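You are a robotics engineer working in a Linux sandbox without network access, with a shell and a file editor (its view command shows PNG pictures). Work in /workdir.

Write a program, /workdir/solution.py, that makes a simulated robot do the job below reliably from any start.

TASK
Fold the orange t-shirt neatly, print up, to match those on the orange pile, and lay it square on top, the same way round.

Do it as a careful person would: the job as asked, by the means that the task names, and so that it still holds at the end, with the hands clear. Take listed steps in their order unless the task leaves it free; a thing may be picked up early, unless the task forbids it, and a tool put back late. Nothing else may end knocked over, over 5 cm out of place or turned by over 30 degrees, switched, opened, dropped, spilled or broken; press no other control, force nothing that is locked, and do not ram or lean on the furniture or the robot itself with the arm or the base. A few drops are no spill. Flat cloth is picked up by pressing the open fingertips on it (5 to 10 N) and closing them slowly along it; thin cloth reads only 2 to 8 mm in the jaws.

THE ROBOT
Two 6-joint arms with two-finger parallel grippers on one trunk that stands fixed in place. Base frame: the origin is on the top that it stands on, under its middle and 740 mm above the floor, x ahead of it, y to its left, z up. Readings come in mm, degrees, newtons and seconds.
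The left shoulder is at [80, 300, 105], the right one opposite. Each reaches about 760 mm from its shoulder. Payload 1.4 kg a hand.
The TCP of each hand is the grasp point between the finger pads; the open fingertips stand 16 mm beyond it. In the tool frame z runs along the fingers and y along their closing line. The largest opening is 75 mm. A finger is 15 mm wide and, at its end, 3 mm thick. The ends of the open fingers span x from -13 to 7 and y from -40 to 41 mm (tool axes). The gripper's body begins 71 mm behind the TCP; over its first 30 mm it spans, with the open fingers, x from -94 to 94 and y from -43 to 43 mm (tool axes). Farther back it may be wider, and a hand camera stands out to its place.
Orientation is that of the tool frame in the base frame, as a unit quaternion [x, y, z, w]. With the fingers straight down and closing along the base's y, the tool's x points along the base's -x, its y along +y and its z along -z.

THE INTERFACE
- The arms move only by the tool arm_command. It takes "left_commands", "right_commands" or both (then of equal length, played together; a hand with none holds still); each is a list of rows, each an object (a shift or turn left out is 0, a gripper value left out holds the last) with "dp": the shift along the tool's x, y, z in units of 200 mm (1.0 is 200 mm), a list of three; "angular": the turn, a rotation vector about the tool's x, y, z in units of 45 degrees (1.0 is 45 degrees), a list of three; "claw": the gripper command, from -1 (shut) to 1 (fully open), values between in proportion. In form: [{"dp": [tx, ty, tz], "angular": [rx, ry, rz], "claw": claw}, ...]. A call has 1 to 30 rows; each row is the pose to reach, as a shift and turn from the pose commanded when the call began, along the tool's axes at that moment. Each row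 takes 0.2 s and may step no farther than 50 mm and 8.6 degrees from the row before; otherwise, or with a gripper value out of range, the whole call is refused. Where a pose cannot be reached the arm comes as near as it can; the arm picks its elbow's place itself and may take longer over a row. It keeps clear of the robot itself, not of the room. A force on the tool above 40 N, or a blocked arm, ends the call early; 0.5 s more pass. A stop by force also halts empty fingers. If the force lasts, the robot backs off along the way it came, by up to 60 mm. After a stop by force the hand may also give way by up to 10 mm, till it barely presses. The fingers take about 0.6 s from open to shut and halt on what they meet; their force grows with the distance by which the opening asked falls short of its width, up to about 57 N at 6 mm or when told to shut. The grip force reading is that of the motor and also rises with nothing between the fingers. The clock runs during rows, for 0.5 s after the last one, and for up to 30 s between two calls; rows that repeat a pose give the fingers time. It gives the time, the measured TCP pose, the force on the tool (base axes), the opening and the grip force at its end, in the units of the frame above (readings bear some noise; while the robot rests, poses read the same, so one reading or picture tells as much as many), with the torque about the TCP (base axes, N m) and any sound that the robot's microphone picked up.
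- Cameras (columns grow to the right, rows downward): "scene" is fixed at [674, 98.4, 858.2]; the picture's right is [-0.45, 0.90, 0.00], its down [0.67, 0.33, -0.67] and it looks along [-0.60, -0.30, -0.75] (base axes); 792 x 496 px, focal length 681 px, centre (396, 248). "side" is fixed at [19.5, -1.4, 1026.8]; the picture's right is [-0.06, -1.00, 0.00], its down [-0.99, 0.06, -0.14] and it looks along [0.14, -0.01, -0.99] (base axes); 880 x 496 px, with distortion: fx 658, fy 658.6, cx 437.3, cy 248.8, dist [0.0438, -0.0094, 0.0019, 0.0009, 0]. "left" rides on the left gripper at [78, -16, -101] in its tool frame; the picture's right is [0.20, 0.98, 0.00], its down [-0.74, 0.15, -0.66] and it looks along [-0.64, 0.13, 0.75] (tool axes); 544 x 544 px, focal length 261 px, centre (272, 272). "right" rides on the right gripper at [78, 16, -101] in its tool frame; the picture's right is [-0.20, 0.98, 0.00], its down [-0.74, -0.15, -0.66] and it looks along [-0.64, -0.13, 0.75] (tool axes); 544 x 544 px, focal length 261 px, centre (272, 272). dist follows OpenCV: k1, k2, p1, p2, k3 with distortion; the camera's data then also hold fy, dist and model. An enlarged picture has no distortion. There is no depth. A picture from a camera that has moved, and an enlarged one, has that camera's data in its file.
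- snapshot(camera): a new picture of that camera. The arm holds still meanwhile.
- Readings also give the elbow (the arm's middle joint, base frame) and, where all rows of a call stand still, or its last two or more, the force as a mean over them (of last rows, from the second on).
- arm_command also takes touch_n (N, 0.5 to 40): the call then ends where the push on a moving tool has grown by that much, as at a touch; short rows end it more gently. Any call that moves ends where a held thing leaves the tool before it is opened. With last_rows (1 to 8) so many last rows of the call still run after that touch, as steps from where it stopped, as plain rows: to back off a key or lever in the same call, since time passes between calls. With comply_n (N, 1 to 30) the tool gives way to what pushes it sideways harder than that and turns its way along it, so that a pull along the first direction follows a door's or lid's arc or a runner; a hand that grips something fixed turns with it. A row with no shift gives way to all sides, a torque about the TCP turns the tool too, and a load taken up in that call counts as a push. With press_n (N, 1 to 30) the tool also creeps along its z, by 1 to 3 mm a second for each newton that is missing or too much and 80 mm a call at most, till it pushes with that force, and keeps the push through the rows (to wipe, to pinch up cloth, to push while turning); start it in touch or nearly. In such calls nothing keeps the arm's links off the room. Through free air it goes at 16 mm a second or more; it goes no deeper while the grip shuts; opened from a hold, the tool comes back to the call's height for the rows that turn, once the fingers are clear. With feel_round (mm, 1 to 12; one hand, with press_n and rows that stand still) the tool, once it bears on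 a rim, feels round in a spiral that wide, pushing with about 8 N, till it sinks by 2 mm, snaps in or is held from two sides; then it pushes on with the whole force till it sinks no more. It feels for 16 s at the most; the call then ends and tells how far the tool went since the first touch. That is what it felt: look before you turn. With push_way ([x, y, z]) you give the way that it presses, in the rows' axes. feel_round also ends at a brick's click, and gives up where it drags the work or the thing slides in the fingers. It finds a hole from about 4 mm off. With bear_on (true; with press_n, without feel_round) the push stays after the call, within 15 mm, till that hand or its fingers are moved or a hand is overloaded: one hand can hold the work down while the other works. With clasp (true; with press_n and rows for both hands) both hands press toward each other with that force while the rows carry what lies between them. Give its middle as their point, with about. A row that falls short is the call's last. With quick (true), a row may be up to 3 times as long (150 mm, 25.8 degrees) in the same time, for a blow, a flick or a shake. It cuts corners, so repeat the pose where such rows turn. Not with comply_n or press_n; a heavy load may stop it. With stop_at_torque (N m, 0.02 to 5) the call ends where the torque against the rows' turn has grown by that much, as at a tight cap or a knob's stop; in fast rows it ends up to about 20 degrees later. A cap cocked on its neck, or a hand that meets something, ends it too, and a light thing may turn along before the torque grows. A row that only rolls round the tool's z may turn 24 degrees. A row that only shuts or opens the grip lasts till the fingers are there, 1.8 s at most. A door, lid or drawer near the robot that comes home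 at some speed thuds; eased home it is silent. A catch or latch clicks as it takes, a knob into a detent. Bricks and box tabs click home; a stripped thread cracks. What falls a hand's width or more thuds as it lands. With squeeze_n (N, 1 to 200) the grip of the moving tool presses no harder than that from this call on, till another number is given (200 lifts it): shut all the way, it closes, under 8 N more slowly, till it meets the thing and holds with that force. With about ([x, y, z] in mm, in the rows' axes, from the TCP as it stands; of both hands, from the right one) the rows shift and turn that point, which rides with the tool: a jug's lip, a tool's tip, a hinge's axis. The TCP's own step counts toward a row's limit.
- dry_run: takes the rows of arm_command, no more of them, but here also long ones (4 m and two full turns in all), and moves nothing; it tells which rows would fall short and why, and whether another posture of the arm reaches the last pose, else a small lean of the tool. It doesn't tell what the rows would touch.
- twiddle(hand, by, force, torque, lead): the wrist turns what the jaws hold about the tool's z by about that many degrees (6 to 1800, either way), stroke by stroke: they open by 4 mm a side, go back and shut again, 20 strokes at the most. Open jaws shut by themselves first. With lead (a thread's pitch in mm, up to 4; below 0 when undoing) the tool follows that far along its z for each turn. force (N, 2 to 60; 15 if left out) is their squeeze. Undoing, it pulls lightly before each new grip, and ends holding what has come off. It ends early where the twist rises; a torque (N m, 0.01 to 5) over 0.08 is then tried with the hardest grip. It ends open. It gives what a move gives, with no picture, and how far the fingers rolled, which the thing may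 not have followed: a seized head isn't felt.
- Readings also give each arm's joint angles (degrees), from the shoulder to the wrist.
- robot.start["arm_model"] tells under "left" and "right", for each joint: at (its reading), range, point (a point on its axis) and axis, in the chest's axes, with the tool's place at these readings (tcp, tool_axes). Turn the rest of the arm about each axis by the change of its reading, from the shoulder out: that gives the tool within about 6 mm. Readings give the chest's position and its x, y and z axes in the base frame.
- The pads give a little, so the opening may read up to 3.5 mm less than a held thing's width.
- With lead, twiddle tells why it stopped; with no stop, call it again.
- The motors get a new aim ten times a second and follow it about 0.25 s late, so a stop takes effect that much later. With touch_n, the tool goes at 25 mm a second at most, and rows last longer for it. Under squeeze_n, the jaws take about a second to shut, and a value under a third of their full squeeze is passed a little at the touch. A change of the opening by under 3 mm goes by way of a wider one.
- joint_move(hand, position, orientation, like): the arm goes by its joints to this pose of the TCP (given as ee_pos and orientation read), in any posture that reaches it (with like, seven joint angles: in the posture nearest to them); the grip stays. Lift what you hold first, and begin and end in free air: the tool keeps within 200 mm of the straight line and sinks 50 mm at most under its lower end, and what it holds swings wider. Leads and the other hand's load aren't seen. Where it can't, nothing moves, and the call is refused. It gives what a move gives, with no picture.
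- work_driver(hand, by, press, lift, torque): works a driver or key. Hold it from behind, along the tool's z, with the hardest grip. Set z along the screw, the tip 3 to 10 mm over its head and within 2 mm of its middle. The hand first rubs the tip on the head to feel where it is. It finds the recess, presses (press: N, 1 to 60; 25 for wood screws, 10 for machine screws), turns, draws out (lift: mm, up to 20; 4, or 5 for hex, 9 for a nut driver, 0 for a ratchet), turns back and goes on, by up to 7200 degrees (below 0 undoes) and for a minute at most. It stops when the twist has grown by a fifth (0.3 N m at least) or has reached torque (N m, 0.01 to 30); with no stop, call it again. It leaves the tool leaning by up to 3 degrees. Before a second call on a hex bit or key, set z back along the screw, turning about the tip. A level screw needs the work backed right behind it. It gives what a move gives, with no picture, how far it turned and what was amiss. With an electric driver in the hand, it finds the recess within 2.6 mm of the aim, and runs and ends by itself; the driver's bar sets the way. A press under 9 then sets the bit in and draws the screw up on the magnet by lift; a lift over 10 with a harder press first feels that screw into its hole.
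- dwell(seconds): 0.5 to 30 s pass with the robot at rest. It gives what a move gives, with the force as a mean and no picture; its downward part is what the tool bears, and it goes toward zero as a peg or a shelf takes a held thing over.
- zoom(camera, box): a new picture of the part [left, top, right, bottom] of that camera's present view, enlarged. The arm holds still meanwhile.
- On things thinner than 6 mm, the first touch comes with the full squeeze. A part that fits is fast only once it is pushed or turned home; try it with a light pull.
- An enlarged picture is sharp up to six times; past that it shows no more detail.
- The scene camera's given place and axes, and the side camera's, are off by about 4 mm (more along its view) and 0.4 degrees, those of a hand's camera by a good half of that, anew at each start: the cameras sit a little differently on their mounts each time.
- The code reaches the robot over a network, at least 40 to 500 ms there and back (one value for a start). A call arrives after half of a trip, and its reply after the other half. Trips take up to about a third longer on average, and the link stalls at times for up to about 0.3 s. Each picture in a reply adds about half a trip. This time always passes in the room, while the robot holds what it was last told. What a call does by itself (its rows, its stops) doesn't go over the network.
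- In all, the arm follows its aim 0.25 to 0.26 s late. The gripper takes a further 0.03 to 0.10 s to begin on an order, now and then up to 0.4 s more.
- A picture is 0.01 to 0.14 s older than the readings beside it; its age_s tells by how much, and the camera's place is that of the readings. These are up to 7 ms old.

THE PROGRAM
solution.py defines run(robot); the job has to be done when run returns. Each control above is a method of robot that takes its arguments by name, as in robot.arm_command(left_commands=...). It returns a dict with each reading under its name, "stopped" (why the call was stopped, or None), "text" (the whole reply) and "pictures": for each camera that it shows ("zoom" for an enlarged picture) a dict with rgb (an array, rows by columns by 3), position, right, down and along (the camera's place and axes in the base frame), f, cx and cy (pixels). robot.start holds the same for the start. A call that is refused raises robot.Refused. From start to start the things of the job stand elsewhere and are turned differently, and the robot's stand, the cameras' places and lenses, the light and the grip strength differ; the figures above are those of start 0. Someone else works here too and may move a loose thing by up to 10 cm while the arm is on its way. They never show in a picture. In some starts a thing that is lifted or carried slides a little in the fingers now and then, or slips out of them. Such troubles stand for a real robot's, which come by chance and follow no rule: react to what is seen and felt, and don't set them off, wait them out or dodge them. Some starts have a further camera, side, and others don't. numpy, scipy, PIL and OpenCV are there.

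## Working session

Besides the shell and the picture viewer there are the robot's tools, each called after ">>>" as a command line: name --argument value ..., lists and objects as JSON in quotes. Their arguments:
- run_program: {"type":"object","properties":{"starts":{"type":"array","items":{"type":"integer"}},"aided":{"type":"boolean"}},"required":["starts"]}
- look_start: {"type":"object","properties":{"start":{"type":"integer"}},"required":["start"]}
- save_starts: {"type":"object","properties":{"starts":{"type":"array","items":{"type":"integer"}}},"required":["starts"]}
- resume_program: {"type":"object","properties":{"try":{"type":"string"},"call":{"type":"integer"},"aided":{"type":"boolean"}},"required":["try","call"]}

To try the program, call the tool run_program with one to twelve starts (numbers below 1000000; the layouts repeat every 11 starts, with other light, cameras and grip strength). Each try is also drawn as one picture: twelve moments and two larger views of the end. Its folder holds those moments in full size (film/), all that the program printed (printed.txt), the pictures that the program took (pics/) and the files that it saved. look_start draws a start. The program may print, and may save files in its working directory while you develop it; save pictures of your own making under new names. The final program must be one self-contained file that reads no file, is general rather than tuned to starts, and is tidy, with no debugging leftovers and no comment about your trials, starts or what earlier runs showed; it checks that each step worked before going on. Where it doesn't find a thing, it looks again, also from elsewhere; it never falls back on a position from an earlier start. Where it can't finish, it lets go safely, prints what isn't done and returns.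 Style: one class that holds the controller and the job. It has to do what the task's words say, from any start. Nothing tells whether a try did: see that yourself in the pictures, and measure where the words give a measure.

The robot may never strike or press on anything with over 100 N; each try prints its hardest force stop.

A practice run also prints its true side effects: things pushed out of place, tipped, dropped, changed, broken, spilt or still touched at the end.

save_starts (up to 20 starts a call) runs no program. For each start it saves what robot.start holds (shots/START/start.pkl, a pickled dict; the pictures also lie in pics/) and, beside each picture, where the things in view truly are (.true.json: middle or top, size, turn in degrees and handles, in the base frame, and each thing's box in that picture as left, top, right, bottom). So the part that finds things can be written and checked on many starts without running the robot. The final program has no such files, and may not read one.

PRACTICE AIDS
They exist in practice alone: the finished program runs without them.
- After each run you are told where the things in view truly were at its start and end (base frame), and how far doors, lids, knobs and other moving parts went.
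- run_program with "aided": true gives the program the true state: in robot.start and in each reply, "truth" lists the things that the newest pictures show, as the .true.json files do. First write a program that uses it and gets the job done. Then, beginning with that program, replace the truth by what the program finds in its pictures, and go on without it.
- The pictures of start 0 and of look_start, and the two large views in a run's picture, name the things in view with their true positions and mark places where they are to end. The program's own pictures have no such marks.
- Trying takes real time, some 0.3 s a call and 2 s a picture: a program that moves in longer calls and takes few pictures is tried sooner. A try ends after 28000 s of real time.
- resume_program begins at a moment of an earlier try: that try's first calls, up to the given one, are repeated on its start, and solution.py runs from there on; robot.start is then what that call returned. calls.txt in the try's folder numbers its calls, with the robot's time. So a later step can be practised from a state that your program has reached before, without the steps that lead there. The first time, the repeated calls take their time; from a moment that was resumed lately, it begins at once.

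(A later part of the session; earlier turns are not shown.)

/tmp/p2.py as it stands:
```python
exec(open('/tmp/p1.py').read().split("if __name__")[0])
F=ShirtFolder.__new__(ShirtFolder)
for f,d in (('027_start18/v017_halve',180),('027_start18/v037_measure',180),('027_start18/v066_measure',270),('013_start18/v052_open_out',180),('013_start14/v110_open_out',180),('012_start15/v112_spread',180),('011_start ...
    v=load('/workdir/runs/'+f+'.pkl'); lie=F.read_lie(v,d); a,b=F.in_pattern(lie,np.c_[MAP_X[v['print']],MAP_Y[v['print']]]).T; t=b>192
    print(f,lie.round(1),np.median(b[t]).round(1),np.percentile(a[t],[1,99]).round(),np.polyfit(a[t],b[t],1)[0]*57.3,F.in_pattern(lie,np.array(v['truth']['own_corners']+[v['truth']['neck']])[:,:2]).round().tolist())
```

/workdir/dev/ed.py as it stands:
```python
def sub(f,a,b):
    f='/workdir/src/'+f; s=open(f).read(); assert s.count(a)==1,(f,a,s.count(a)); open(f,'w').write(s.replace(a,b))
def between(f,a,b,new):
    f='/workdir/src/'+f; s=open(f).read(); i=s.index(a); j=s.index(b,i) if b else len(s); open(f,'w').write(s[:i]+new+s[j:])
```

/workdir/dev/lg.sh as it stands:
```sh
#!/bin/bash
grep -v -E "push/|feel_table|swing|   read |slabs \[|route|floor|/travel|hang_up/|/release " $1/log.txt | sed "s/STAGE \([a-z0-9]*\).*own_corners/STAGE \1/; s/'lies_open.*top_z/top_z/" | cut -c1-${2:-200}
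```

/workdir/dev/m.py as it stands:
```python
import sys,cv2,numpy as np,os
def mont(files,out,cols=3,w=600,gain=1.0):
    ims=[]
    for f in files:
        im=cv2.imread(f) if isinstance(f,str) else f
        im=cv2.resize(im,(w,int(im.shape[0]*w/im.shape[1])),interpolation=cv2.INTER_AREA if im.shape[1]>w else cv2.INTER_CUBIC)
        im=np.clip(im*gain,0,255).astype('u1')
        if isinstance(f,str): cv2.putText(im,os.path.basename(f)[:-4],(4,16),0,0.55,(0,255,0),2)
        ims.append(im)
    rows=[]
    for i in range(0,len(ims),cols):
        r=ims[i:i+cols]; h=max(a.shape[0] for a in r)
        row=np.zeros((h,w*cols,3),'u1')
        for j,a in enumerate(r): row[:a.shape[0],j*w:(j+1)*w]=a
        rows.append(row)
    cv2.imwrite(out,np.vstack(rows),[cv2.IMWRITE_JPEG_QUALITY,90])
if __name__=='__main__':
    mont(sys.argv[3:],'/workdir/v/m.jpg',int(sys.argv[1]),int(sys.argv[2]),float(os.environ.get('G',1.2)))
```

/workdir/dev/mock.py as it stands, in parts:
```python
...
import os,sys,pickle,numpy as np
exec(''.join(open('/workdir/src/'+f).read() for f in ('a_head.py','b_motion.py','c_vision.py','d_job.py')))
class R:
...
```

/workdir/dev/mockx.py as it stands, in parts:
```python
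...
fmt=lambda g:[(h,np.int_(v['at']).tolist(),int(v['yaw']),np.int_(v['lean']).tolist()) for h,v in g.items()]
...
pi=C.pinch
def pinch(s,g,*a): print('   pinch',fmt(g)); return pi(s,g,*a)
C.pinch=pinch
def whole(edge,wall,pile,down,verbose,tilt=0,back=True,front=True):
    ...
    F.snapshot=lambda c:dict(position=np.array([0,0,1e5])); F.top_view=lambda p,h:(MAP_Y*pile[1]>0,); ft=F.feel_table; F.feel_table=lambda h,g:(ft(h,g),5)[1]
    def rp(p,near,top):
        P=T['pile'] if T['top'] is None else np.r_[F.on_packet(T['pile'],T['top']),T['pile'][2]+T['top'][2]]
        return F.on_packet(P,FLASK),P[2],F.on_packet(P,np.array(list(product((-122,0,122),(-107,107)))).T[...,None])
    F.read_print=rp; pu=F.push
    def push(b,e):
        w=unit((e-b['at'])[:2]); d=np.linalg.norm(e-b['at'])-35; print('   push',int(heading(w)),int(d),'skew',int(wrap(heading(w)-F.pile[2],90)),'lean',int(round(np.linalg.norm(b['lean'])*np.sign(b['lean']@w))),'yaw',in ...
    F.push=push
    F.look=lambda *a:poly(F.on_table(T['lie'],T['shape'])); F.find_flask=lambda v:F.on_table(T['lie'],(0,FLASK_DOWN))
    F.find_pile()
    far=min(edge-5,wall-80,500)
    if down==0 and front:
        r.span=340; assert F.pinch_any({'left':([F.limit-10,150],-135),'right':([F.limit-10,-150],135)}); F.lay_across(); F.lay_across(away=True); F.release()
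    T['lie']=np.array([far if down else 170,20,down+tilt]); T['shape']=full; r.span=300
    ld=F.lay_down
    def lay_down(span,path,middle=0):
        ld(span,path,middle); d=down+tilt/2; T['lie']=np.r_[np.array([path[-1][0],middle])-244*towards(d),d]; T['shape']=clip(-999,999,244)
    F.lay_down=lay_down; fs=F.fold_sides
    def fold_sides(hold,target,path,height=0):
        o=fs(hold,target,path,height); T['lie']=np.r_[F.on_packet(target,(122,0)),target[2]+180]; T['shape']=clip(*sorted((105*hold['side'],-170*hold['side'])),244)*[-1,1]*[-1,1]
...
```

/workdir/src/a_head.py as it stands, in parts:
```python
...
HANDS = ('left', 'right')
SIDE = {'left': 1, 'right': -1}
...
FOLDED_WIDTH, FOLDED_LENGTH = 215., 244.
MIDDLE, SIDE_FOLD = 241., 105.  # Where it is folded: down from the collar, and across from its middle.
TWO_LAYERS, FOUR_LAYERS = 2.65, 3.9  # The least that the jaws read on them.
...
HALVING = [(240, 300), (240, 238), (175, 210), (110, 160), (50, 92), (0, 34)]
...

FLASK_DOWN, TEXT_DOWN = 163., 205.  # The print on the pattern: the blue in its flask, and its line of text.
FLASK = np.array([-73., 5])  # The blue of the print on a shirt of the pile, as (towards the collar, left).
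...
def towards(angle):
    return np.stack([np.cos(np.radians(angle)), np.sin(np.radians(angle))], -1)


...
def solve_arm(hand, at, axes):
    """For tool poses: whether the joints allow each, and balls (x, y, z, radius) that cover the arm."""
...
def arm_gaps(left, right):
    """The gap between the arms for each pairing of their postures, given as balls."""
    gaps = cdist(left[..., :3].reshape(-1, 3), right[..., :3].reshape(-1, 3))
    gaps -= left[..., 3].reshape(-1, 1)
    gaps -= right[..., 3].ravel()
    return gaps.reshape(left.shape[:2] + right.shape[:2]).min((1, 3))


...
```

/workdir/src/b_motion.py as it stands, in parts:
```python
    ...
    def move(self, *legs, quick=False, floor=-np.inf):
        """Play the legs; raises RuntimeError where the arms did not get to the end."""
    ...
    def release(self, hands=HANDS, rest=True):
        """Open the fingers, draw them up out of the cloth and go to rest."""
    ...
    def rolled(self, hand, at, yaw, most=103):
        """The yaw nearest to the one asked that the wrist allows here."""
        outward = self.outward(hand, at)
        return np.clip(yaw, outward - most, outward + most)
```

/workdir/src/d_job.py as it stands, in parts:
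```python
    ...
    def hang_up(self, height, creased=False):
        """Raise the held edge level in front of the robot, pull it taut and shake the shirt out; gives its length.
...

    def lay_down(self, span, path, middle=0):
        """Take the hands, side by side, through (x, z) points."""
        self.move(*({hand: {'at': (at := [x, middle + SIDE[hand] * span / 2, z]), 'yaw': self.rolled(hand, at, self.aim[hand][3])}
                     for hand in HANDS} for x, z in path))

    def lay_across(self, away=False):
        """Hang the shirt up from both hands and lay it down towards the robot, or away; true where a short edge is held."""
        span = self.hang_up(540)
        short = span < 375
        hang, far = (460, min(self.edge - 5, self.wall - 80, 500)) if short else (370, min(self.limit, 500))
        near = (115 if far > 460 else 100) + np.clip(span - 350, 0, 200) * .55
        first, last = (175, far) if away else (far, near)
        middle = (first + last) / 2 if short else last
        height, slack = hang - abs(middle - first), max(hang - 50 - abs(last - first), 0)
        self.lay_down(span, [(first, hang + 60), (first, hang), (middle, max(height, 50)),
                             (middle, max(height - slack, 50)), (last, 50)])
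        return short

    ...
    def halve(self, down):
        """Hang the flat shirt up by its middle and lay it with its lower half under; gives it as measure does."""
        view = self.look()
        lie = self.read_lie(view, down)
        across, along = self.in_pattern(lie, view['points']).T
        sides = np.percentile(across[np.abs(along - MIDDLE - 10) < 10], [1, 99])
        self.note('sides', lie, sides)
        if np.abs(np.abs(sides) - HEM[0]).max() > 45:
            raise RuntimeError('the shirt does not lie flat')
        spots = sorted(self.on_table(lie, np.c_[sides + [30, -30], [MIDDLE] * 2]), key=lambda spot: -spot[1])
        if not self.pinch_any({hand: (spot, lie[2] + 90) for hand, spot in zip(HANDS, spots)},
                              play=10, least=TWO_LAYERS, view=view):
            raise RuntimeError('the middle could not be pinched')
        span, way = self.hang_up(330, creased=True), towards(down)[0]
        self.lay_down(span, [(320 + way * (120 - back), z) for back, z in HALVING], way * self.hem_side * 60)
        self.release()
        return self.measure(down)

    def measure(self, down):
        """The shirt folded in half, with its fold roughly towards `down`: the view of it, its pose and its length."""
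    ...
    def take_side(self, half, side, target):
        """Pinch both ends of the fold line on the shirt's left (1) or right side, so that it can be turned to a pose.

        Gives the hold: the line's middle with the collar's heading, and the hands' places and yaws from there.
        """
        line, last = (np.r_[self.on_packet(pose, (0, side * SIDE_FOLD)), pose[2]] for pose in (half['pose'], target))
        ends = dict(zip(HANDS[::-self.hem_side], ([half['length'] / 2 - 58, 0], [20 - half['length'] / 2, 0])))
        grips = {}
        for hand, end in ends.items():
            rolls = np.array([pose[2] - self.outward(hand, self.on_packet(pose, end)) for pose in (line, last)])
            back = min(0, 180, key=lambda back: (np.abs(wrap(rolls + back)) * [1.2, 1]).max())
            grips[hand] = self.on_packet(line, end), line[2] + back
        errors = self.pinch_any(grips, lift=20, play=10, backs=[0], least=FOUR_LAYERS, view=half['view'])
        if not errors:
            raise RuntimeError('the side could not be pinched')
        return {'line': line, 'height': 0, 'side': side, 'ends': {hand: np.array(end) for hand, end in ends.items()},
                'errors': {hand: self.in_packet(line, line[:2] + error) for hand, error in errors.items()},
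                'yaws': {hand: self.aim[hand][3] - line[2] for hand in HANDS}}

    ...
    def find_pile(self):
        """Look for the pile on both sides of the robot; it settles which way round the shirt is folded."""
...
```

```bash
cd /workdir && sed -i 's/FLASK_DOWN, TEXT_DOWN = 163., 205./FLASK_DOWN, TEXT_DOWN = 163., 201./' src/a_head.py && sed -i "s/F.find_flask=lambda v:F.on_table(T\['lie'\],(0,FLASK_DOWN))/F.read_lie=lambda v,d:T['lie'].copy()/" dev/mockx.py && python3 /tmp/p2.py | cut -c1-70; (ONLY="7" DOWN="180 0" FRONT=1 python3 dev/mockx.py  & ONLY="0" DOWN="180 0" FRONT=1 python3 dev/mockx.py > /tmp/m1.txt; wait; cat /tmp/m1.txt) | cut -c1-200;  cat src/{a_head,b_motion,c_vision,d_job,z_dev}.py > solution.py; python3 -c "import solution"
```

```text
027_start18/v017_halve [493.6  58.3 187.2] 199.7 [-64.  69.] 0.3405701
027_start18/v037_measure [409.9 139.8 194.2] 198.4 [-65.  44.] -1.5121
027_start18/v066_measure [400.7 290.4 257.5] 201.0 [-66.  67.] 0.16437
013_start18/v052_open_out [493.4  57.6 187. ] 202.9 [-63. 134.] 63.031
013_start14/v110_open_out [519.   60.1 189.5] 200.9 [-60.  66.] -0.002
012_start15/v112_spread [553.5   4.1 182. ] 200.7 [-67.  65.] 0.050715
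011_start4/v106_spread [529.6 -37.6 169.8] 200.4 [-64.  64.] 0.4006716
012_start20/v043_spread [477.6  32.7 181.5] 198.0 [-56.  64.] 1.284437
== 7 (600, 600, (240, -520, -1)) 180
   pinch [('left', [259, 156, 70], -90, [0, -10]), ('right', [259, -116, 70], 90, [0, 10])]
  half [320.  60. 360.] 240.00000000000006 38.99999999999997
  travel 22 gap 19@20 low 63 bad [0, 0] ([377, -44, 69], 14) ([209, -43, 69], 39) ('cam', [270, -16, 214], 'rail', [219, -16, 179])
   pinch [('left', [377, -44, 70], -4, [14, -1]), ('right', [209, -43, 70], -7, [39, -5])]
   ka 24 gap 59 lean [62, 57] [('left', [435, 230, 34], 86, [19, -19]), ('right', [438, 48, 33], 82, [6, 33])]
  aside [335. 158. 450.] [164.  38.] [440. 282.]
== 7 (600, 600, (240, -520, -1)) 0
   pinch [('left', [530, 145, 70], -125, [11, 16]), ('right', [526, -146, 70], -24, [27, -12])]
   pinch [('left', [411, 156, 70], -90, [0, -10]), ('right', [411, -115, 70], 89, [0, 5])]
  half [320. -60. 180.] 240.00000000000006 38.99999999999997
  travel 12 gap 20@9 low 63 bad [0, 0] ([247, 45, 69], 39) ([414, 44, 69], 19) ('rail', [267, 48, 244], 'cam', [296, 8, 206])
   pinch [('left', [247, 45, 70], -3, [39, -2]), ('right', [414, 44, 70], 8, [19, 2])]
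   ka 24 gap 55 lean [58, 69] [('left', [437, 231, 35], -94, [9, -19]), ('right', [439, 49, 34], -59, [2, 25])]
  aside [335. 158. 450.] [164.  38.] [440. 282.]
== 0 (450, inf, (205, 520, 180)) 180
   pinch [('left', [204, 158, 70], -90, [0, -15]), ('right', [204, -116, 70], 90, [0, 10])]
  hang_up 11 gap 23@3 low 63 bad [0, 0] ([385, 137, 330], 35) ([385, -137, 329], 35) ('motor', [260, 69, 355], 'motor', [258, -23, 352])
  half [320.  60. 360.] 240.00000000000006 38.99999999999997
  travel 22 gap 19@20 low 63 bad [0, 0] ([377, -44, 69], 14) ([209, -43, 69], 40) ('cam', [270, -16, 214], 'rail', [219, -16, 179])
   pinch [('left', [377, -44, 70], -4, [14, -1]), ('right', [209, -43, 70], -7, [39, -5])]
   ka 24 gap 59 lean [62, 58] [('left', [429, -87, 34], 56, [4, -29]), ('right', [426, -268, 34], 82, [16, 18])]
  aside [ 325. -162.  450.] [ 156. -282.] [430. -38.]
== 0 (450, inf, (205, 520, 180)) 0
   pinch [('left', [428, 150, 70], 44, [0, 0]), ('right', [428, -150, 70], -44, [0, 0])]
   pinch [('left', [411, 156, 70], -90, [0, -10]), ('right', [411, -115, 70], 89, [0, 5])]
  half [320. -60. 180.] 240.00000000000006 38.99999999999997
  travel 12 gap 20@9 low 63 bad [0, 0] ([247, 45, 70], 39) ([414, 44, 69], 20) ('rail', [267, 48, 244], 'cam', [296, 8, 206])
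   pinch [('left', [247, 45, 70], -3, [39, -2]), ('right', [414, 44, 70], 8, [19, 2])]
   ka 24 gap 55 lean [60, 69] [('left', [430, -86, 33], -94, [0, -34]), ('right', [425, -268, 34], -82, [22, 16])]
  aside [ 325. -162.  450.] [ 156. -282.] [430. -38.]
```

>>> resume_program --try "013_start18" --call 50 --aided true

```text
start 18: the program ran to its end; ended at 199 s after 62 calls; force stops 0; side effects: none; picture: runs/028_start18/film.png
truly, at the start (base frame, mm): orange t-shirt middle [207.0, -116.0, 30.0], its own corners (two of the hem, then the upper outer ends) [[134.0, -82.0, 2.0], [191.0, -142.0, 4.0], [180.0, -198.0, 1.0], [169.0, -19.0, 1.0]], the middle of its top edge [301.0, -158.0, 9.0], 18% lying open; folded orange t-shirt middle [248.0, -518.0, 10.0], turned -93.0 degrees; folded orange t-shirt middle [240.0, -520.0, 31.0], turned -91.0 degrees
truly, at the end (base frame, mm): orange t-shirt middle [289.0, 48.0, 8.0], its own corners (two of the hem, then the upper outer ends) [[388.0, 218.0, 2.0], [372.0, -81.0, 1.0], [288.0, -139.0, 1.0], [287.0, 238.0, 1.0]], the middle of its top edge [413.0, 37.0, 4.0], 50% lying open; folded orange t-shirt middle [240.0, -520.0, 31.0], turned -91.0 degrees; folded orange t-shirt middle [248.0, -518.0, 10.0], turned -93.0 degrees
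Trouble 186: prepare a move ended early (it fell short)
out of time
```

```bash
cd /workdir; cat runs/028_start18/log.txt | sed "s/STAGE \([a-z0-9]*\).*own_corners/STAGE \1/; s/'lies_open.*top_z/top_z/" | cut -c1-330; python3 dev/m.py 3 640 runs/028_start18/z*side.jpg runs/028_start18/z*hang.jpg runs/028_start18/v*.png runs/028_start18/a04*.jpg
```

```text
#5 job/release 5 t=114/16 l[89, 154, 99] F[1, 0, -2] w45.1 r[143, -157, 100] F[0, 0, -1] w44.5 
#7 release/travel 13 t=118/22 l[308, 341, 370] F[-1, -1, -7] w45.1 r[307, -335, 374] F[0, 1, -6] w44.5 
#8 release/recover 3 t=120/23 l[306, 342, 370] F[-1, -1, -7] w45.1 
#9 recover/attempt 1 t=120/23 l[306, 342, 370] F[-1, -1, -7] w45.1 
#10 release/recover 3 t=122/24 r[306, -337, 374] F[-1, 1, -6] w44.5 
#11 recover/attempt 1 t=123/24 r[306, -337, 374] F[-1, 1, -5] w44.5 
#12 joint_move []
#13 joint_move []
#14 job/recover 3 t=126/27 l[314, 344, 363] F[0, -2, 3] w45.1 
#15 recover/attempt 1 t=127/27 l[314, 344, 363] F[0, -1, 2] w45.1 
#16 job/recover 3 t=129/27 r[322, -346, 358] F[0, 1, -2] w44.5 
#17 recover/attempt 1 t=130/28 r[322, -346, 358] F[0, 1, -1] w44.5 
#18 joint_move []
#19 joint_move []
#24 overlook/swing 17 t=137/34 r[202, -467, 260] F[0, -1, 2] w74.5 
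   read [157.8, -550.9] -2.9 48092
#26 find_pile/swing 17 t=142/37 r[319, -347, 357] F[-2, 0, -6] w44.5 
edge 602.0 602.0 [230.4, -559.6, -2.9] -1 -1
   T [[97, 125, 46], [157, -158, 12], [460, -178, 8], [321, 251, 1]] [499, 46, 2] 0.8 46.0
   look halve area 150848 print 1213
   NOTE sides [493.4, 57.8, 187.0] [-173.6, 159.1]
   slabs [[248, -518, -3], [240, -520, -1]] believed [230.4, -559.6, -2.9]
#30 <genexpr>/travel 15 t=147/41 l[234, 165, 75] F[0, 0, 0] w45.1 r[265, -124, 76] F[1, 0, 2] w44.5 
   aim left [-4.7, 6.6]
   aim right [-1.6, -14.4]
#33 pinch/pinch 15 t=153/61 l[246, 152, 56] F[0, 0, -3] w3.1 r[278, -101, 55] F[1, 0, -2] w2.2 
   PINCH None ('left', [242, 152], -82, [1, -9]) ('right', [273, -102], 97, [-1, 9])
#34 pinch_any/pinch_any 5 t=155/69 r[278, -102, 57] F[0, 0, -2] w54.9 
#35 pinch/pinch 15 t=159/88 r[279, -101, 56] F[1, 0, -1] w3.6 
   PINCH None ('right', [273, -102], 97, [-1, 9])
#36 hang_up/hang_up 10 t=162/103 l[375, 127, 323] F[-2, 2, -6] w3.1 r[377, -127, 328] F[-2, -2, -5] w3.4 
#37 hang_up/hang_up 1 t=163/110 l[383, 144, 323] F[3, -5, 6] w3.1 r[382, -144, 322] F[2, 3, 5] w3.4 
#38 hang_up/hang_up 1 t=164/116 l[387, 154, 325] F[4, -7, 6] w3.1 r[388, -156, 323] F[4, 6, 6] w3.4 
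#39 hang_up/hang_up 4 t=166/125 l[381, 152, 334] F[-2, 0, -3] w3.1 r[375, -153, 328] F[-1, 0, -5] w3.4 
   span 318.8
   STAGE mid': [[345.0, 150.0, 92.0], [346.0, -133.0, 108.0], [379.0, -191.0, 150.0], [385.0, 195.0, 149.0]], 'lies_open': 0.16, 'neck': [385.0, -13.0, 84.0]}
#41 halve/lay_down 15 t=170/152 l[205, 207, 34] F[3, -3, 1] w2.8 r[200, -87, 33] F[3, 4, 2] w3.4 
#42 halve/release 5 t=172/161 l[202, 214, 84] F[0, 0, 0] w44.8 r[200, -94, 82] F[0, 0, -1] w45.1 
#44 release/travel 19 t=177/163 l[321, 345, 359] F[-1, -2, -7] w44.8 r[320, -348, 359] F[-2, 1, -5] w45.1 
   T [[388, 218, 2], [372, -81, 1], [289, -139, 1], [288, 238, 1]] [413, 37, 4] 0.5 32.0
   look measure area 90084 print 1235
   NOTE measured [405.2, 52.4, 178.9] 180.2 -11.8 235.3 1.7 -240.9 231.2 tops [20, 12, 6, 0, -6, -11, -7, -5, -2, -8, -16, -3, 4, 13, 15, 17, 20]
   slabs [[248, -518, -3], [240, -520, -1]] believed [230.4, -559.6, -2.9]
   STAGE half': [[388.0, 218.0, 2.0], [372.0, -81.0, 1.0], [289.0, -139.0, 1.0], [288.0, 238.0, 1.0]], 'lies_open': 0.5, 'neck': [413.0, 37.0, 4.0]}
#50 <genexpr>/travel 23 t=184/169 l[349, -48, 76] F[1, -1, 1] w44.8 r[174, -45, 75] F[0, 0, 1] w45.1 
   aim left [-10.6, 5.5]
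   aim right [-16.8, 1.1]
#53 pinch/pinch 15 t=186/172 l[360, -57, 41] F[0, 0, 0] w44.8 r[187, -55, 37] F[-1, 0, 1] w45.1 ["right hand out of reach, approached as far as the arm can: row 1 (row 1: the arm would meet the robot's body; short by 6.0 mm and 0.0 degrees)"]
   TROUBLE prepare a move ended early (it fell short)
#54 attempt/recover 3 t=188/176 r[190, -46, 37] F[0, 0, 2] w45.1 
#55 recover/attempt 4 t=189/182 r[192, -40, 190] F[0, 0, -1] w45.1 
#56 attempt/recover 3 t=191/186 l[363, -60, 36] F[0, 0, 2] w44.8 
#57 recover/attempt 4 t=192/189 l[361, -57, 177] F[-1, 1, 0] w44.8 
#58 joint_move []
#59 attempt/recover 3 t=195/191 r[190, -50, 191] F[0, 0, -3] w45.1 
#60 recover/attempt 2 t=197/191 r[213, -97, 198] F[0, 4, 3] w45.1 
#61 joint_move [][ WARN:0@0.041] global loadsave.cpp:275 findDecoder imread_('runs/028_start18/a04*.jpg'): can't open/read file: check file path/integrity
Traceback (most recent call last):
  File "/workdir/dev/m.py", line 18, in <module>
    mont(sys.argv[3:],'/workdir/v/m.jpg',int(sys.argv[1]),int(sys.argv[2]),float(os.environ.get('G',1.2)))
    ~~~~^^^^^^^^^^^^^^^^^^^^^^^^^^^^^^^^^^^^^^^^^^^^^^^^^^^^^^^^^^^^^^^^^^^^^^^^^^^^^^^^^^^^^^^^^^^^^^^^^^
  File "/workdir/dev/m.py", line 6, in mont
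    im=cv2.resize(im,(w,int(im.shape[0]*w/im.shape[1])),interpolation=cv2.INTER_AREA if im.shape[1]>w else cv2.INTER_CUBIC)
                            ^^^^^^^^
AttributeError: 'NoneType' object has no attribute 'shape'
```

View /workdir/v/m.jpg

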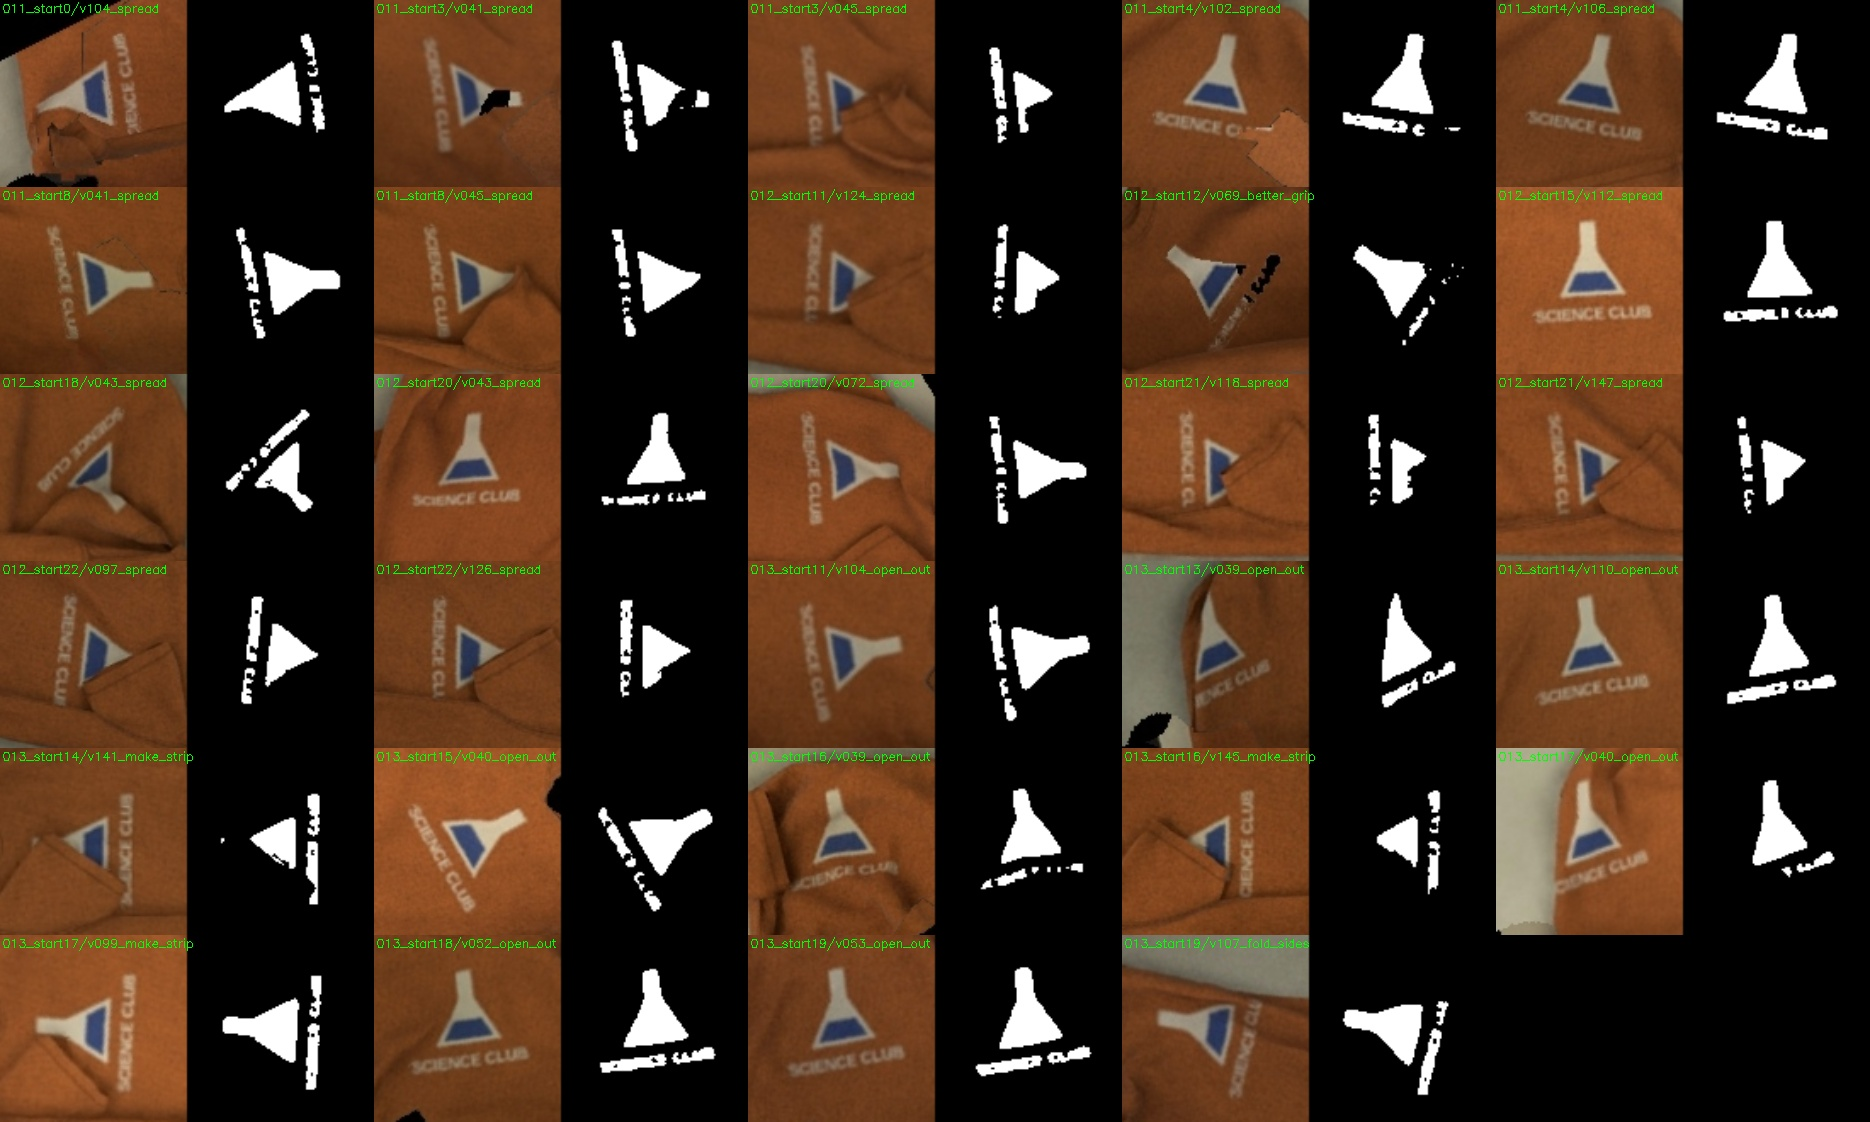

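```bash
cd /workdir && python3 dev/m.py 3 640 runs/028_start18/z*side.jpg runs/028_start18/z*hang.jpg runs/028_start18/v*.png runs/028_start18/a05*.jpg
```

```text
(no output)
```

View /workdir/v/m.jpg

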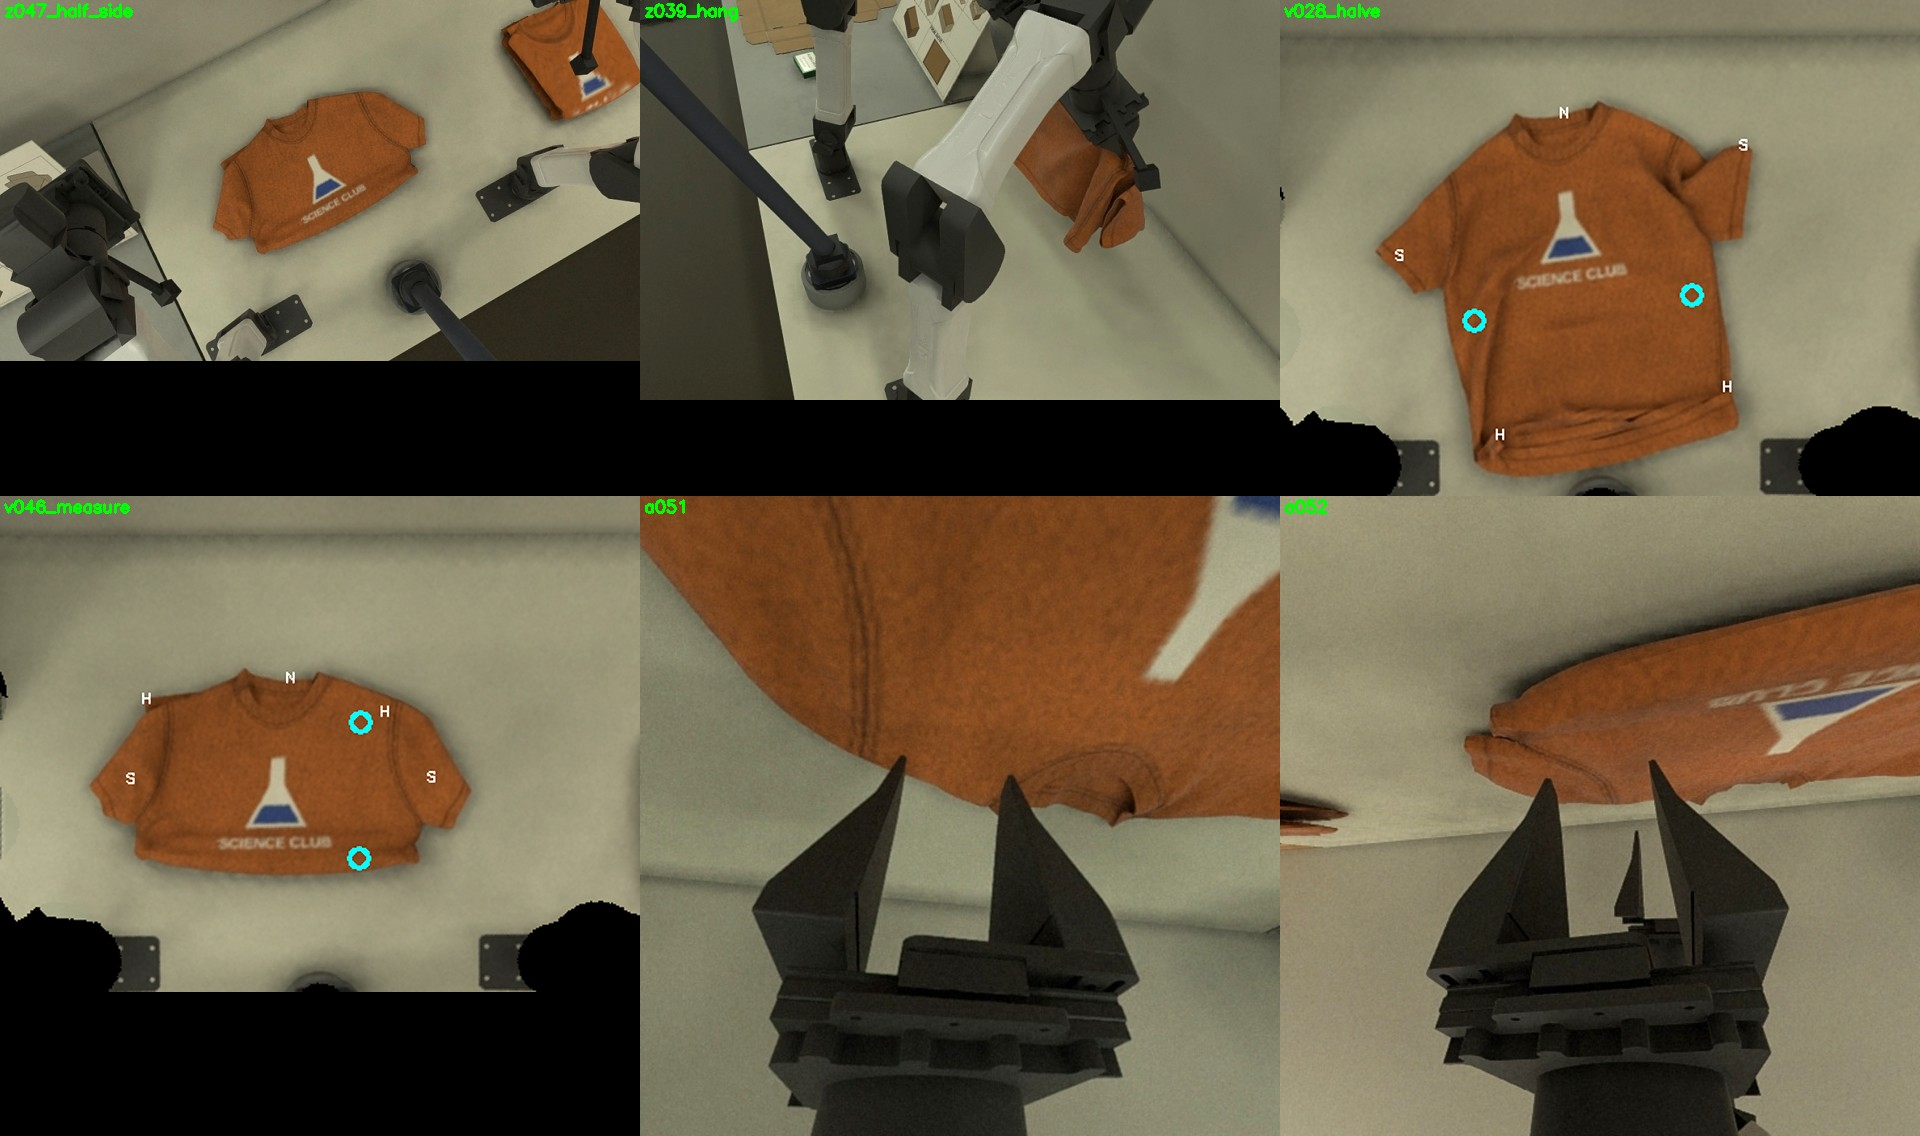

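```bash
cd /workdir && cat > /tmp/e4.py <<'EOF'
exec(open('/workdir/dev/ed.py').read())
between('d_job.py','    def lay_down(self','    def lay_across(','''    def lay_down(self, span, path, turn=0):
        """Take the hands, side by side and turned by an angle, through places for the middle between them."""
        apart = np.r_[span / 2 * towards(90 + turn), 0]
        self.move(*({hand: {'at': (at := middle + SIDE[hand] * apart), 'yaw': self.rolled(hand, at, self.aim[hand][3] + turn)}
                     for hand in HANDS} for middle in path))

''')
sub('d_job.py','''        self.lay_down(span, [(first, hang + 60), (first, hang), (middle, max(height, 50)),
                             (middle, max(height - slack, 50)), (last, 50)])''','''        self.lay_down(span, [(first, 0, hang + 60), (first, 0, hang), (middle, 0, max(height, 50)),
                             (middle, 0, max(height - slack, 50)), (last, 0, 50)])''')
sub('d_job.py','''        span, way = self.hang_up(330, creased=True), towards(down)[0]
        self.lay_down(span, [(320 + way * (120 - back), z) for back, z in HALVING], way * self.hem_side * 60)
        self.release()
        return self.measure(down)
''','''        span, way = self.hang_up(330, creased=True), towards(down)[0] * self.hem_side
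        centre, turn = np.array([self.HX, self.HY * way]), self.HT * way  # Aslant, so that both hands get at its side.
        self.lay_down(span, [np.r_[centre + (120 - back) * towards(down + turn), z] for back, z in HALVING], turn)
        self.release()
        return self.measure(down + turn)

    HX, HY, HT = 310, 70, 25
''')
sub('d_job.py',"[half['length'] / 2 - 58, 0], [20 - half['length'] / 2, 0]","[half['length'] / 2 - 47, 0], [14 - half['length'] / 2, 0]")
sub('a_head.py',"MIDDLE, SIDE_FOLD = 241., 105.","MIDDLE, SIDE_FOLD = 235., 105.")
s=open('/workdir/dev/mockx.py').read()
s=s.replace("""def lay_down(span,path,middle=0):
        ld(span,path,middle); d=down+tilt/2; T['lie']=np.r_[np.array([path[-1][0],middle])-244*towards(d),d]""","""def lay_down(span,path,turn=0):
        ld(span,path,turn); d=down+turn+tilt/2; T['lie']=np.r_[path[-1][:2]-224*towards(d),d]""")
s=s.replace("def pinch(s,g,*a): print('   pinch',fmt(g));","def pinch(s,g,*a): print('   pinch',fmt(g),'gap',int(arm_gaps(*(solve_arm(h,*(p[None] for p in s.sent[h]))[1] for h in HANDS))[0,0]));")
s=s.replace("    F.find_pile()\n","    F.find_pile()\n    if 'H' in os.environ: F.HX,F.HY,F.HT=map(float,os.environ['H'].split())\n")
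open('/workdir/dev/mockx.py','w').write(s)
EOF
python3 /tmp/e4.py; for H in "310 70 25" "320 70 35" "320 100 25" "320 60 15"; do echo "#### $H"; (H=$H ONLY="1" DOWN="180" FRONT=1 python3 dev/mockx.py > /tmp/m2.txt & H=$H ONLY="1" DOWN="0" FRONT=1 python3 dev/mockx.py > /tmp/m1.txt; wait; cat /tmp/m2.txt /tmp/m1.txt) | grep -v -E "File|\^\^|aside|481" | cut -c1-170; done
```

```text
#### 310 70 25
== 1 (550, 550, (106, -549, 30)) 180
   pinch [('left', [235, 156, 70], -90, [0, -10]), ('right', [235, -116, 70], 89, [0, 10])] gap 69
  hang_up 11 gap 24@3 low 63 bad [0, 0] ([384, 136, 330], 35) ([385, -136, 329], 35) ('motor', [296, 67, 344], 'motor', [291, -26, 344])
  half [291.2  61.4 385.2] 238.9846783789604 38.34480362221704
   pinch [('left', [400, -3, 70], 29, [4, 2]), ('right', [231, -82, 70], 25, [36, 17])] gap 53
   ka 21 gap 68 lean [53, 55] [('left', [435, 240, 34], 93, [21, -16]), ('right', [438, 43, 34], 90, [6, 29])]
== 1 (550, 550, (106, -549, 30)) 0
   pinch [('left', [405, 156, 70], -89, [0, -10]), ('right', [405, -115, 70], 90, [0, 5])] gap 87
  half [328.8 -78.6 154.8] 238.98467837895572 38.3448036222195
   pinch [('left', [298, 50, 70], -21, [37, -14]), ('right', [462, -25, 70], -21, [23, -9])] gap 40
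   ka 21 gap 56 lean [60, 57] [('left', [437, 241, 34], -85, [14, -19]), ('right', [437, 45, 34], -60, [12, 20])]
#### 320 70 35
== 1 (550, 550, (106, -549, 30)) 180
   pinch [('left', [235, 156, 70], -90, [0, -10]), ('right', [235, -116, 70], 89, [0, 10])] gap 69
  hang_up 11 gap 24@3 low 63 bad [0, 0] ([384, 136, 330], 35) ([385, -136, 329], 35) ('motor', [296, 67, 344], 'motor', [291, -26, 344])
  half [303.6  58.4 394.8] 239.83503308000758 38.94697201642029
   pinch [('left', [421, 12, 70], 34, [8, 5]), ('right', [268, -94, 70], 34, [32, 22])] gap 46
   ka 20 gap 64 lean [52, 55] [('left', [435, 241, 34], 89, [20, -15]), ('right', [438, 43, 34], 90, [7, 29])]
== 1 (550, 550, (106, -549, 30)) 0
   pinch [('left', [405, 156, 70], -89, [0, -10]), ('right', [405, -115, 70], 90, [0, 5])] gap 87
  half [336.4 -81.6 145.2] 239.83503308001124 38.946972016418286
   pinch [('left', [328, 52, 70], -34, [32, -22]), ('right', [476, -51, 70], -34, [24, -17])] gap 35
   ka 20 gap 50 lean [57, 53] [('left', [437, 241, 35], -89, [12, -17]), ('right', [437, 44, 34], -60, [11, 23])]
#### 320 100 25
== 1 (550, 550, (106, -549, 30)) 180
   pinch [('left', [235, 156, 70], -90, [0, -10]), ('right', [235, -116, 70], 89, [0, 10])] gap 69
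  hang_up 11 gap 24@3 low 63 bad [0, 0] ([384, 136, 330], 35) ([385, -136, 329], 35) ('motor', [296, 67, 344], 'motor', [291, -26, 344])
  lay_down 21 gap -4@21 low 44 bad [0, 0] ([146, 188, 33], 28) ([276, -90, 33], 0) ('motor', [248, 36, 123], 'rail', [270, -10, 113])
  release 6 gap -4@0 low 44 bad [0, 0] ([146, 188, 89], 14) ([276, -90, 89], 0) ('motor', [248, 36, 123], 'rail', [270, -10, 113])
  travel 24 gap 24@3 low 63 bad [0, 0] ([320, 345, 359], 43) ([320, -345, 360], 43) ('motor', [276, 97, 286], 'motor', [304, 8, 286])
  half [301.2  91.4 385.2] 238.98467837894958 38.34480362222271
   pinch [('left', [410, 26, 70], 25, [4, 2]), ('right', [241, -52, 70], 25, [36, 17])] gap 52
   ka 21 gap 68 lean [54, 55] [('left', [435, 240, 34], 90, [21, -13]), ('right', [438, 42, 33], 90, [6, 34])]
== 1 (550, 550, (106, -549, 30)) 0
   pinch [('left', [405, 156, 70], -89, [0, -10]), ('right', [405, -115, 70], 90, [0, 5])] gap 87
  half [ 338.8 -108.6  154.8] 238.98467837895578 38.34480362221947
   pinch [('left', [308, 21, 70], -25, [36, -17]), ('right', [472, -54, 70], -33, [25, -16])] gap 43
   ka 21 gap 54 lean [61, 57] [('left', [437, 241, 35], -90, [11, -19]), ('right', [437, 45, 34], -60, [12, 20])]
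#### 320 60 15
== 1 (550, 550, (106, -549, 30)) 180
   pinch [('left', [235, 156, 70], -90, [0, -10]), ('right', [235, -116, 70], 89, [0, 10])] gap 69
  hang_up 11 gap 24@3 low 63 bad [0, 0] ([384, 136, 330], 35) ([385, -136, 329], 35) ('motor', [296, 67, 344], 'motor', [291, -26, 344])
  lay_down 15 gap 24@15 low 63 bad [0, 0] ([164, 177, 33], 5) ([243, -119, 33], 0) ('motor', [230, 61, 187], 'motor', [278, -18, 199])
  release 5 gap 24@0 low 63 bad [0, 0] ([164, 177, 89], 0) ([243, -119, 89], 0) ('motor', [230, 61, 187], 'motor', [278, -18, 199])
  half [299.6  54.6 375.1] 239.9662043111928 37.95356694960877
   pinch [('left', [393, -28, 70], 15, [14, 3]), ('right', [214, -76, 70], 11, [39, 7])] gap 42
   ka 22 gap 70 lean [55, 57] [('left', [436, 241, 34], 89, [19, -15]), ('right', [439, 43, 34], 86, [4, 29])]
== 1 (550, 550, (106, -549, 30)) 0
   pinch [('left', [405, 156, 70], -89, [0, -10]), ('right', [405, -115, 70], 90, [0, 5])] gap 87
  half [340.4 -65.4 164.9] 239.96620431119277 37.953566949608756
   pinch [('left', [287, 57, 70], -15, [38, -10]), ('right', [463, 9, 70], -7, [24, -3])] gap 41
   ka 22 gap 57 lean [55, 65] [('left', [436, 241, 35], -90, [15, -17]), ('right', [438, 43, 34], -60, [9, 24])]
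```

```bash
cd /workdir && cat > /tmp/e5.py <<'EOF'
exec(open('/workdir/dev/ed.py').read())
sub('d_job.py','''        centre, turn = np.array([self.HX, self.HY * way]), self.HT * way  # Aslant, so that both hands get at its side.
''','''        centre = np.array([min(310, self.limit - 135 - 30 * towards(down)[0]), 60 * way])
        turn = 25 * way  # Aslant, so that both hands get at its side.
''')
sub('d_job.py','''    HX, HY, HT = 310, 70, 25

''','')
EOF
python3 /tmp/e5.py; (ONLY="0 4" DOWN="180 0" FRONT=1 python3 dev/mockx.py > /tmp/m2.txt & ONLY="7" DOWN="180" RELAY=99 python3 dev/mockx.py > /tmp/m1.txt; wait; cat /tmp/m2.txt /tmp/m1.txt) | grep -v -E "File|\^\^" | cut -c1-170;  cat src/{a_head,b_motion,c_vision,d_job,z_dev}.py > solution.py; python3 -c "import solution"
```

```text
== 0 (450, inf, (205, 520, 180)) 180
   pinch [('left', [210, 158, 70], -90, [0, -15]), ('right', [210, -116, 70], 90, [0, 10])] gap 81
  hang_up 11 gap 23@3 low 63 bad [0, 0] ([385, 137, 330], 35) ([385, -137, 330], 35) ('motor', [269, 68, 354], 'motor', [264, -24, 353])
  half [291.2  51.4 385.2] 238.9846783789604 38.34480362221704
   pinch [('left', [401, -12, 70], -150, [0, 0]), ('right', [232, -92, 70], 25, [31, 14])] gap 55
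   ka 21 gap 66 lean [58, 58] [('left', [428, -76, 34], -86, [7, -29]), ('right', [426, -274, 34], 90, [16, 21])]
  aside [ 325. -162.  450.] [ 156. -282.] [430. -38.]
== 0 (450, inf, (205, 520, 180)) 0
   pinch [('left', [428, 150, 70], 44, [0, 0]), ('right', [428, -150, 70], -44, [0, 0])] gap 124
   pinch [('left', [405, 156, 70], -89, [0, -10]), ('right', [405, -115, 70], 90, [0, 5])] gap 87
  half [291.7 -68.8 155.1] 240.4901033443469 38.34949722285711
   pinch [('left', [259, 61, 70], -20, [37, -14]), ('right', [428, -16, 70], -24, [13, -6])] gap 43
ERR ; T['lie']=np.r_[F.on_packet(target,(122,0)),target[2]+180]; T['shape']=clip(*sorted((105*hold['side'],-170*hold['side'])),244)*[-1,1]*[-1,1]
    o=ka(s,stops); B={h:solve_arm(h,np.array([g[h]['at'] for g in o]),tool_axes(np.array([g[h]['yaw'] for g in o]),np.array([g[h]['lean'] for g in o])))[1] for h in HANDS
RuntimeError: the arms cannot pass each other

== 4 (497, inf, (271, 509, 182)) 180
   pinch [('left', [257, 156, 70], -90, [0, -10]), ('right', [257, -116, 70], 90, [0, 10])] gap 75
  half [291.2  51.4 385.2] 238.9846783789604 38.34480362221704
   pinch [('left', [401, -12, 70], -150, [0, 0]), ('right', [232, -92, 70], 25, [31, 14])] gap 55
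   ka 21 gap 66 lean [60, 58] [('left', [438, -76, 34], -86, [7, -29]), ('right', [436, -274, 34], 90, [16, 21])]
  aside [ 335. -162.  450.] [ 164. -282.] [440. -38.]
== 4 (497, inf, (271, 509, 182)) 0
   pinch [('left', [474, 149, 70], 44, [3, 3]), ('right', [474, -149, 70], -45, [3, -3])] gap 110
   pinch [('left', [405, 156, 70], -89, [0, -10]), ('right', [405, -115, 70], 90, [0, 5])] gap 87
  half [328.8 -68.6 154.8] 238.98467837895572 38.3448036222195
   pinch [('left', [298, 60, 70], -21, [37, -14]), ('right', [462, -15, 70], -21, [23, -9])] gap 40
   ka 21 gap 61 lean [60, 58] [('left', [439, -76, 34], -86, [2, -29]), ('right', [434, -273, 34], -86, [25, 15])]
  aside [ 335. -162.  450.] [ 164. -282.] [440. -38.]
== 7 (600, 600, (240, -520, -1)) 180
   pinch [('left', [265, 156, 70], -90, [0, -10]), ('right', [265, -116, 70], 90, [0, 10])] gap 77
  half [291.2  51.4 385.2] 238.9846783789604 38.34480362221704
   pinch [('left', [398, -14, 70], 25, [9, 4]), ('right', [231, -92, 70], 25, [36, 17])] gap 45
   ka 21 gap 71 lean [51, 55] [('left', [436, 240, 34], 90, [19, -14]), ('right', [438, 43, 34], 90, [6, 29])]
  aside [335. 158. 450.] [164.  38.] [440. 282.]
   push 82 222 skew -7 lean 5 yaw -91 from [ 240. -520.   -1.]
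   push 74 187 skew -14 lean 5 yaw -91 from [ 271.  -299.7   -1. ]
   pinch [('left', [230, 236, 70], 85, [-1, -19]), ('right', [229, 46, 70], 90, [0, 20])] gap 66
   ka 24 gap 62 lean [76, 66] [('left', [399, -5, 74], -5, [0, -38]), ('right', [205, -14, 74], -1, [23, 25])]
  stack True [ 319.5 -118.5   -1. ]
   push -98 224 skew -7 lean 5 yaw 89 from [ 319.5 -118.5   -1. ]
   push -105 185 skew -14 lean 5 yaw 89 from [ 288.2 -341.1   -1. ]
  back True [ 240.3 -520.1   -1. ] 230
```

>>> resume_program --try "013_start18" --call 50 --aided true

```text
start 18: the program ran to its end; ended at 337 s after 144 calls; force stops 1, the hardest at 40 N; side effects: club pile was pushed out of place; picture: runs/029_start18/film.png
truly, at the start (base frame, mm): orange t-shirt middle [207.0, -116.0, 30.0], its own corners (two of the hem, then the upper outer ends) [[134.0, -82.0, 2.0], [191.0, -142.0, 4.0], [180.0, -198.0, 1.0], [169.0, -19.0, 1.0]], the middle of its top edge [301.0, -158.0, 9.0], 18% lying open; folded orange t-shirt middle [248.0, -518.0, 10.0], turned -93.0 degrees; folded orange t-shirt middle [240.0, -520.0, 31.0], turned -91.0 degrees
truly, at the end (base frame, mm): orange t-shirt middle [356.0, 163.0, 14.0], its own corners (two of the hem, then the upper outer ends) [[219.0, 273.0, 2.0], [441.0, 235.0, 5.0], [390.0, 174.0, 1.0], [204.0, 168.0, 1.0]], the middle of its top edge [382.0, 273.0, 5.0], 36% lying open; folded orange t-shirt middle [340.0, -130.0, 31.0], turned -89.0 degrees; folded orange t-shirt middle [327.0, -126.0, 10.0], turned -89.0 degrees
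Trouble 326: stack a move ended early (stopped in row 4 (right hand): the force on the tool passed its limit at 40 N (t
t 335.7
Not done: the shirt does not lie square on the pile.
```

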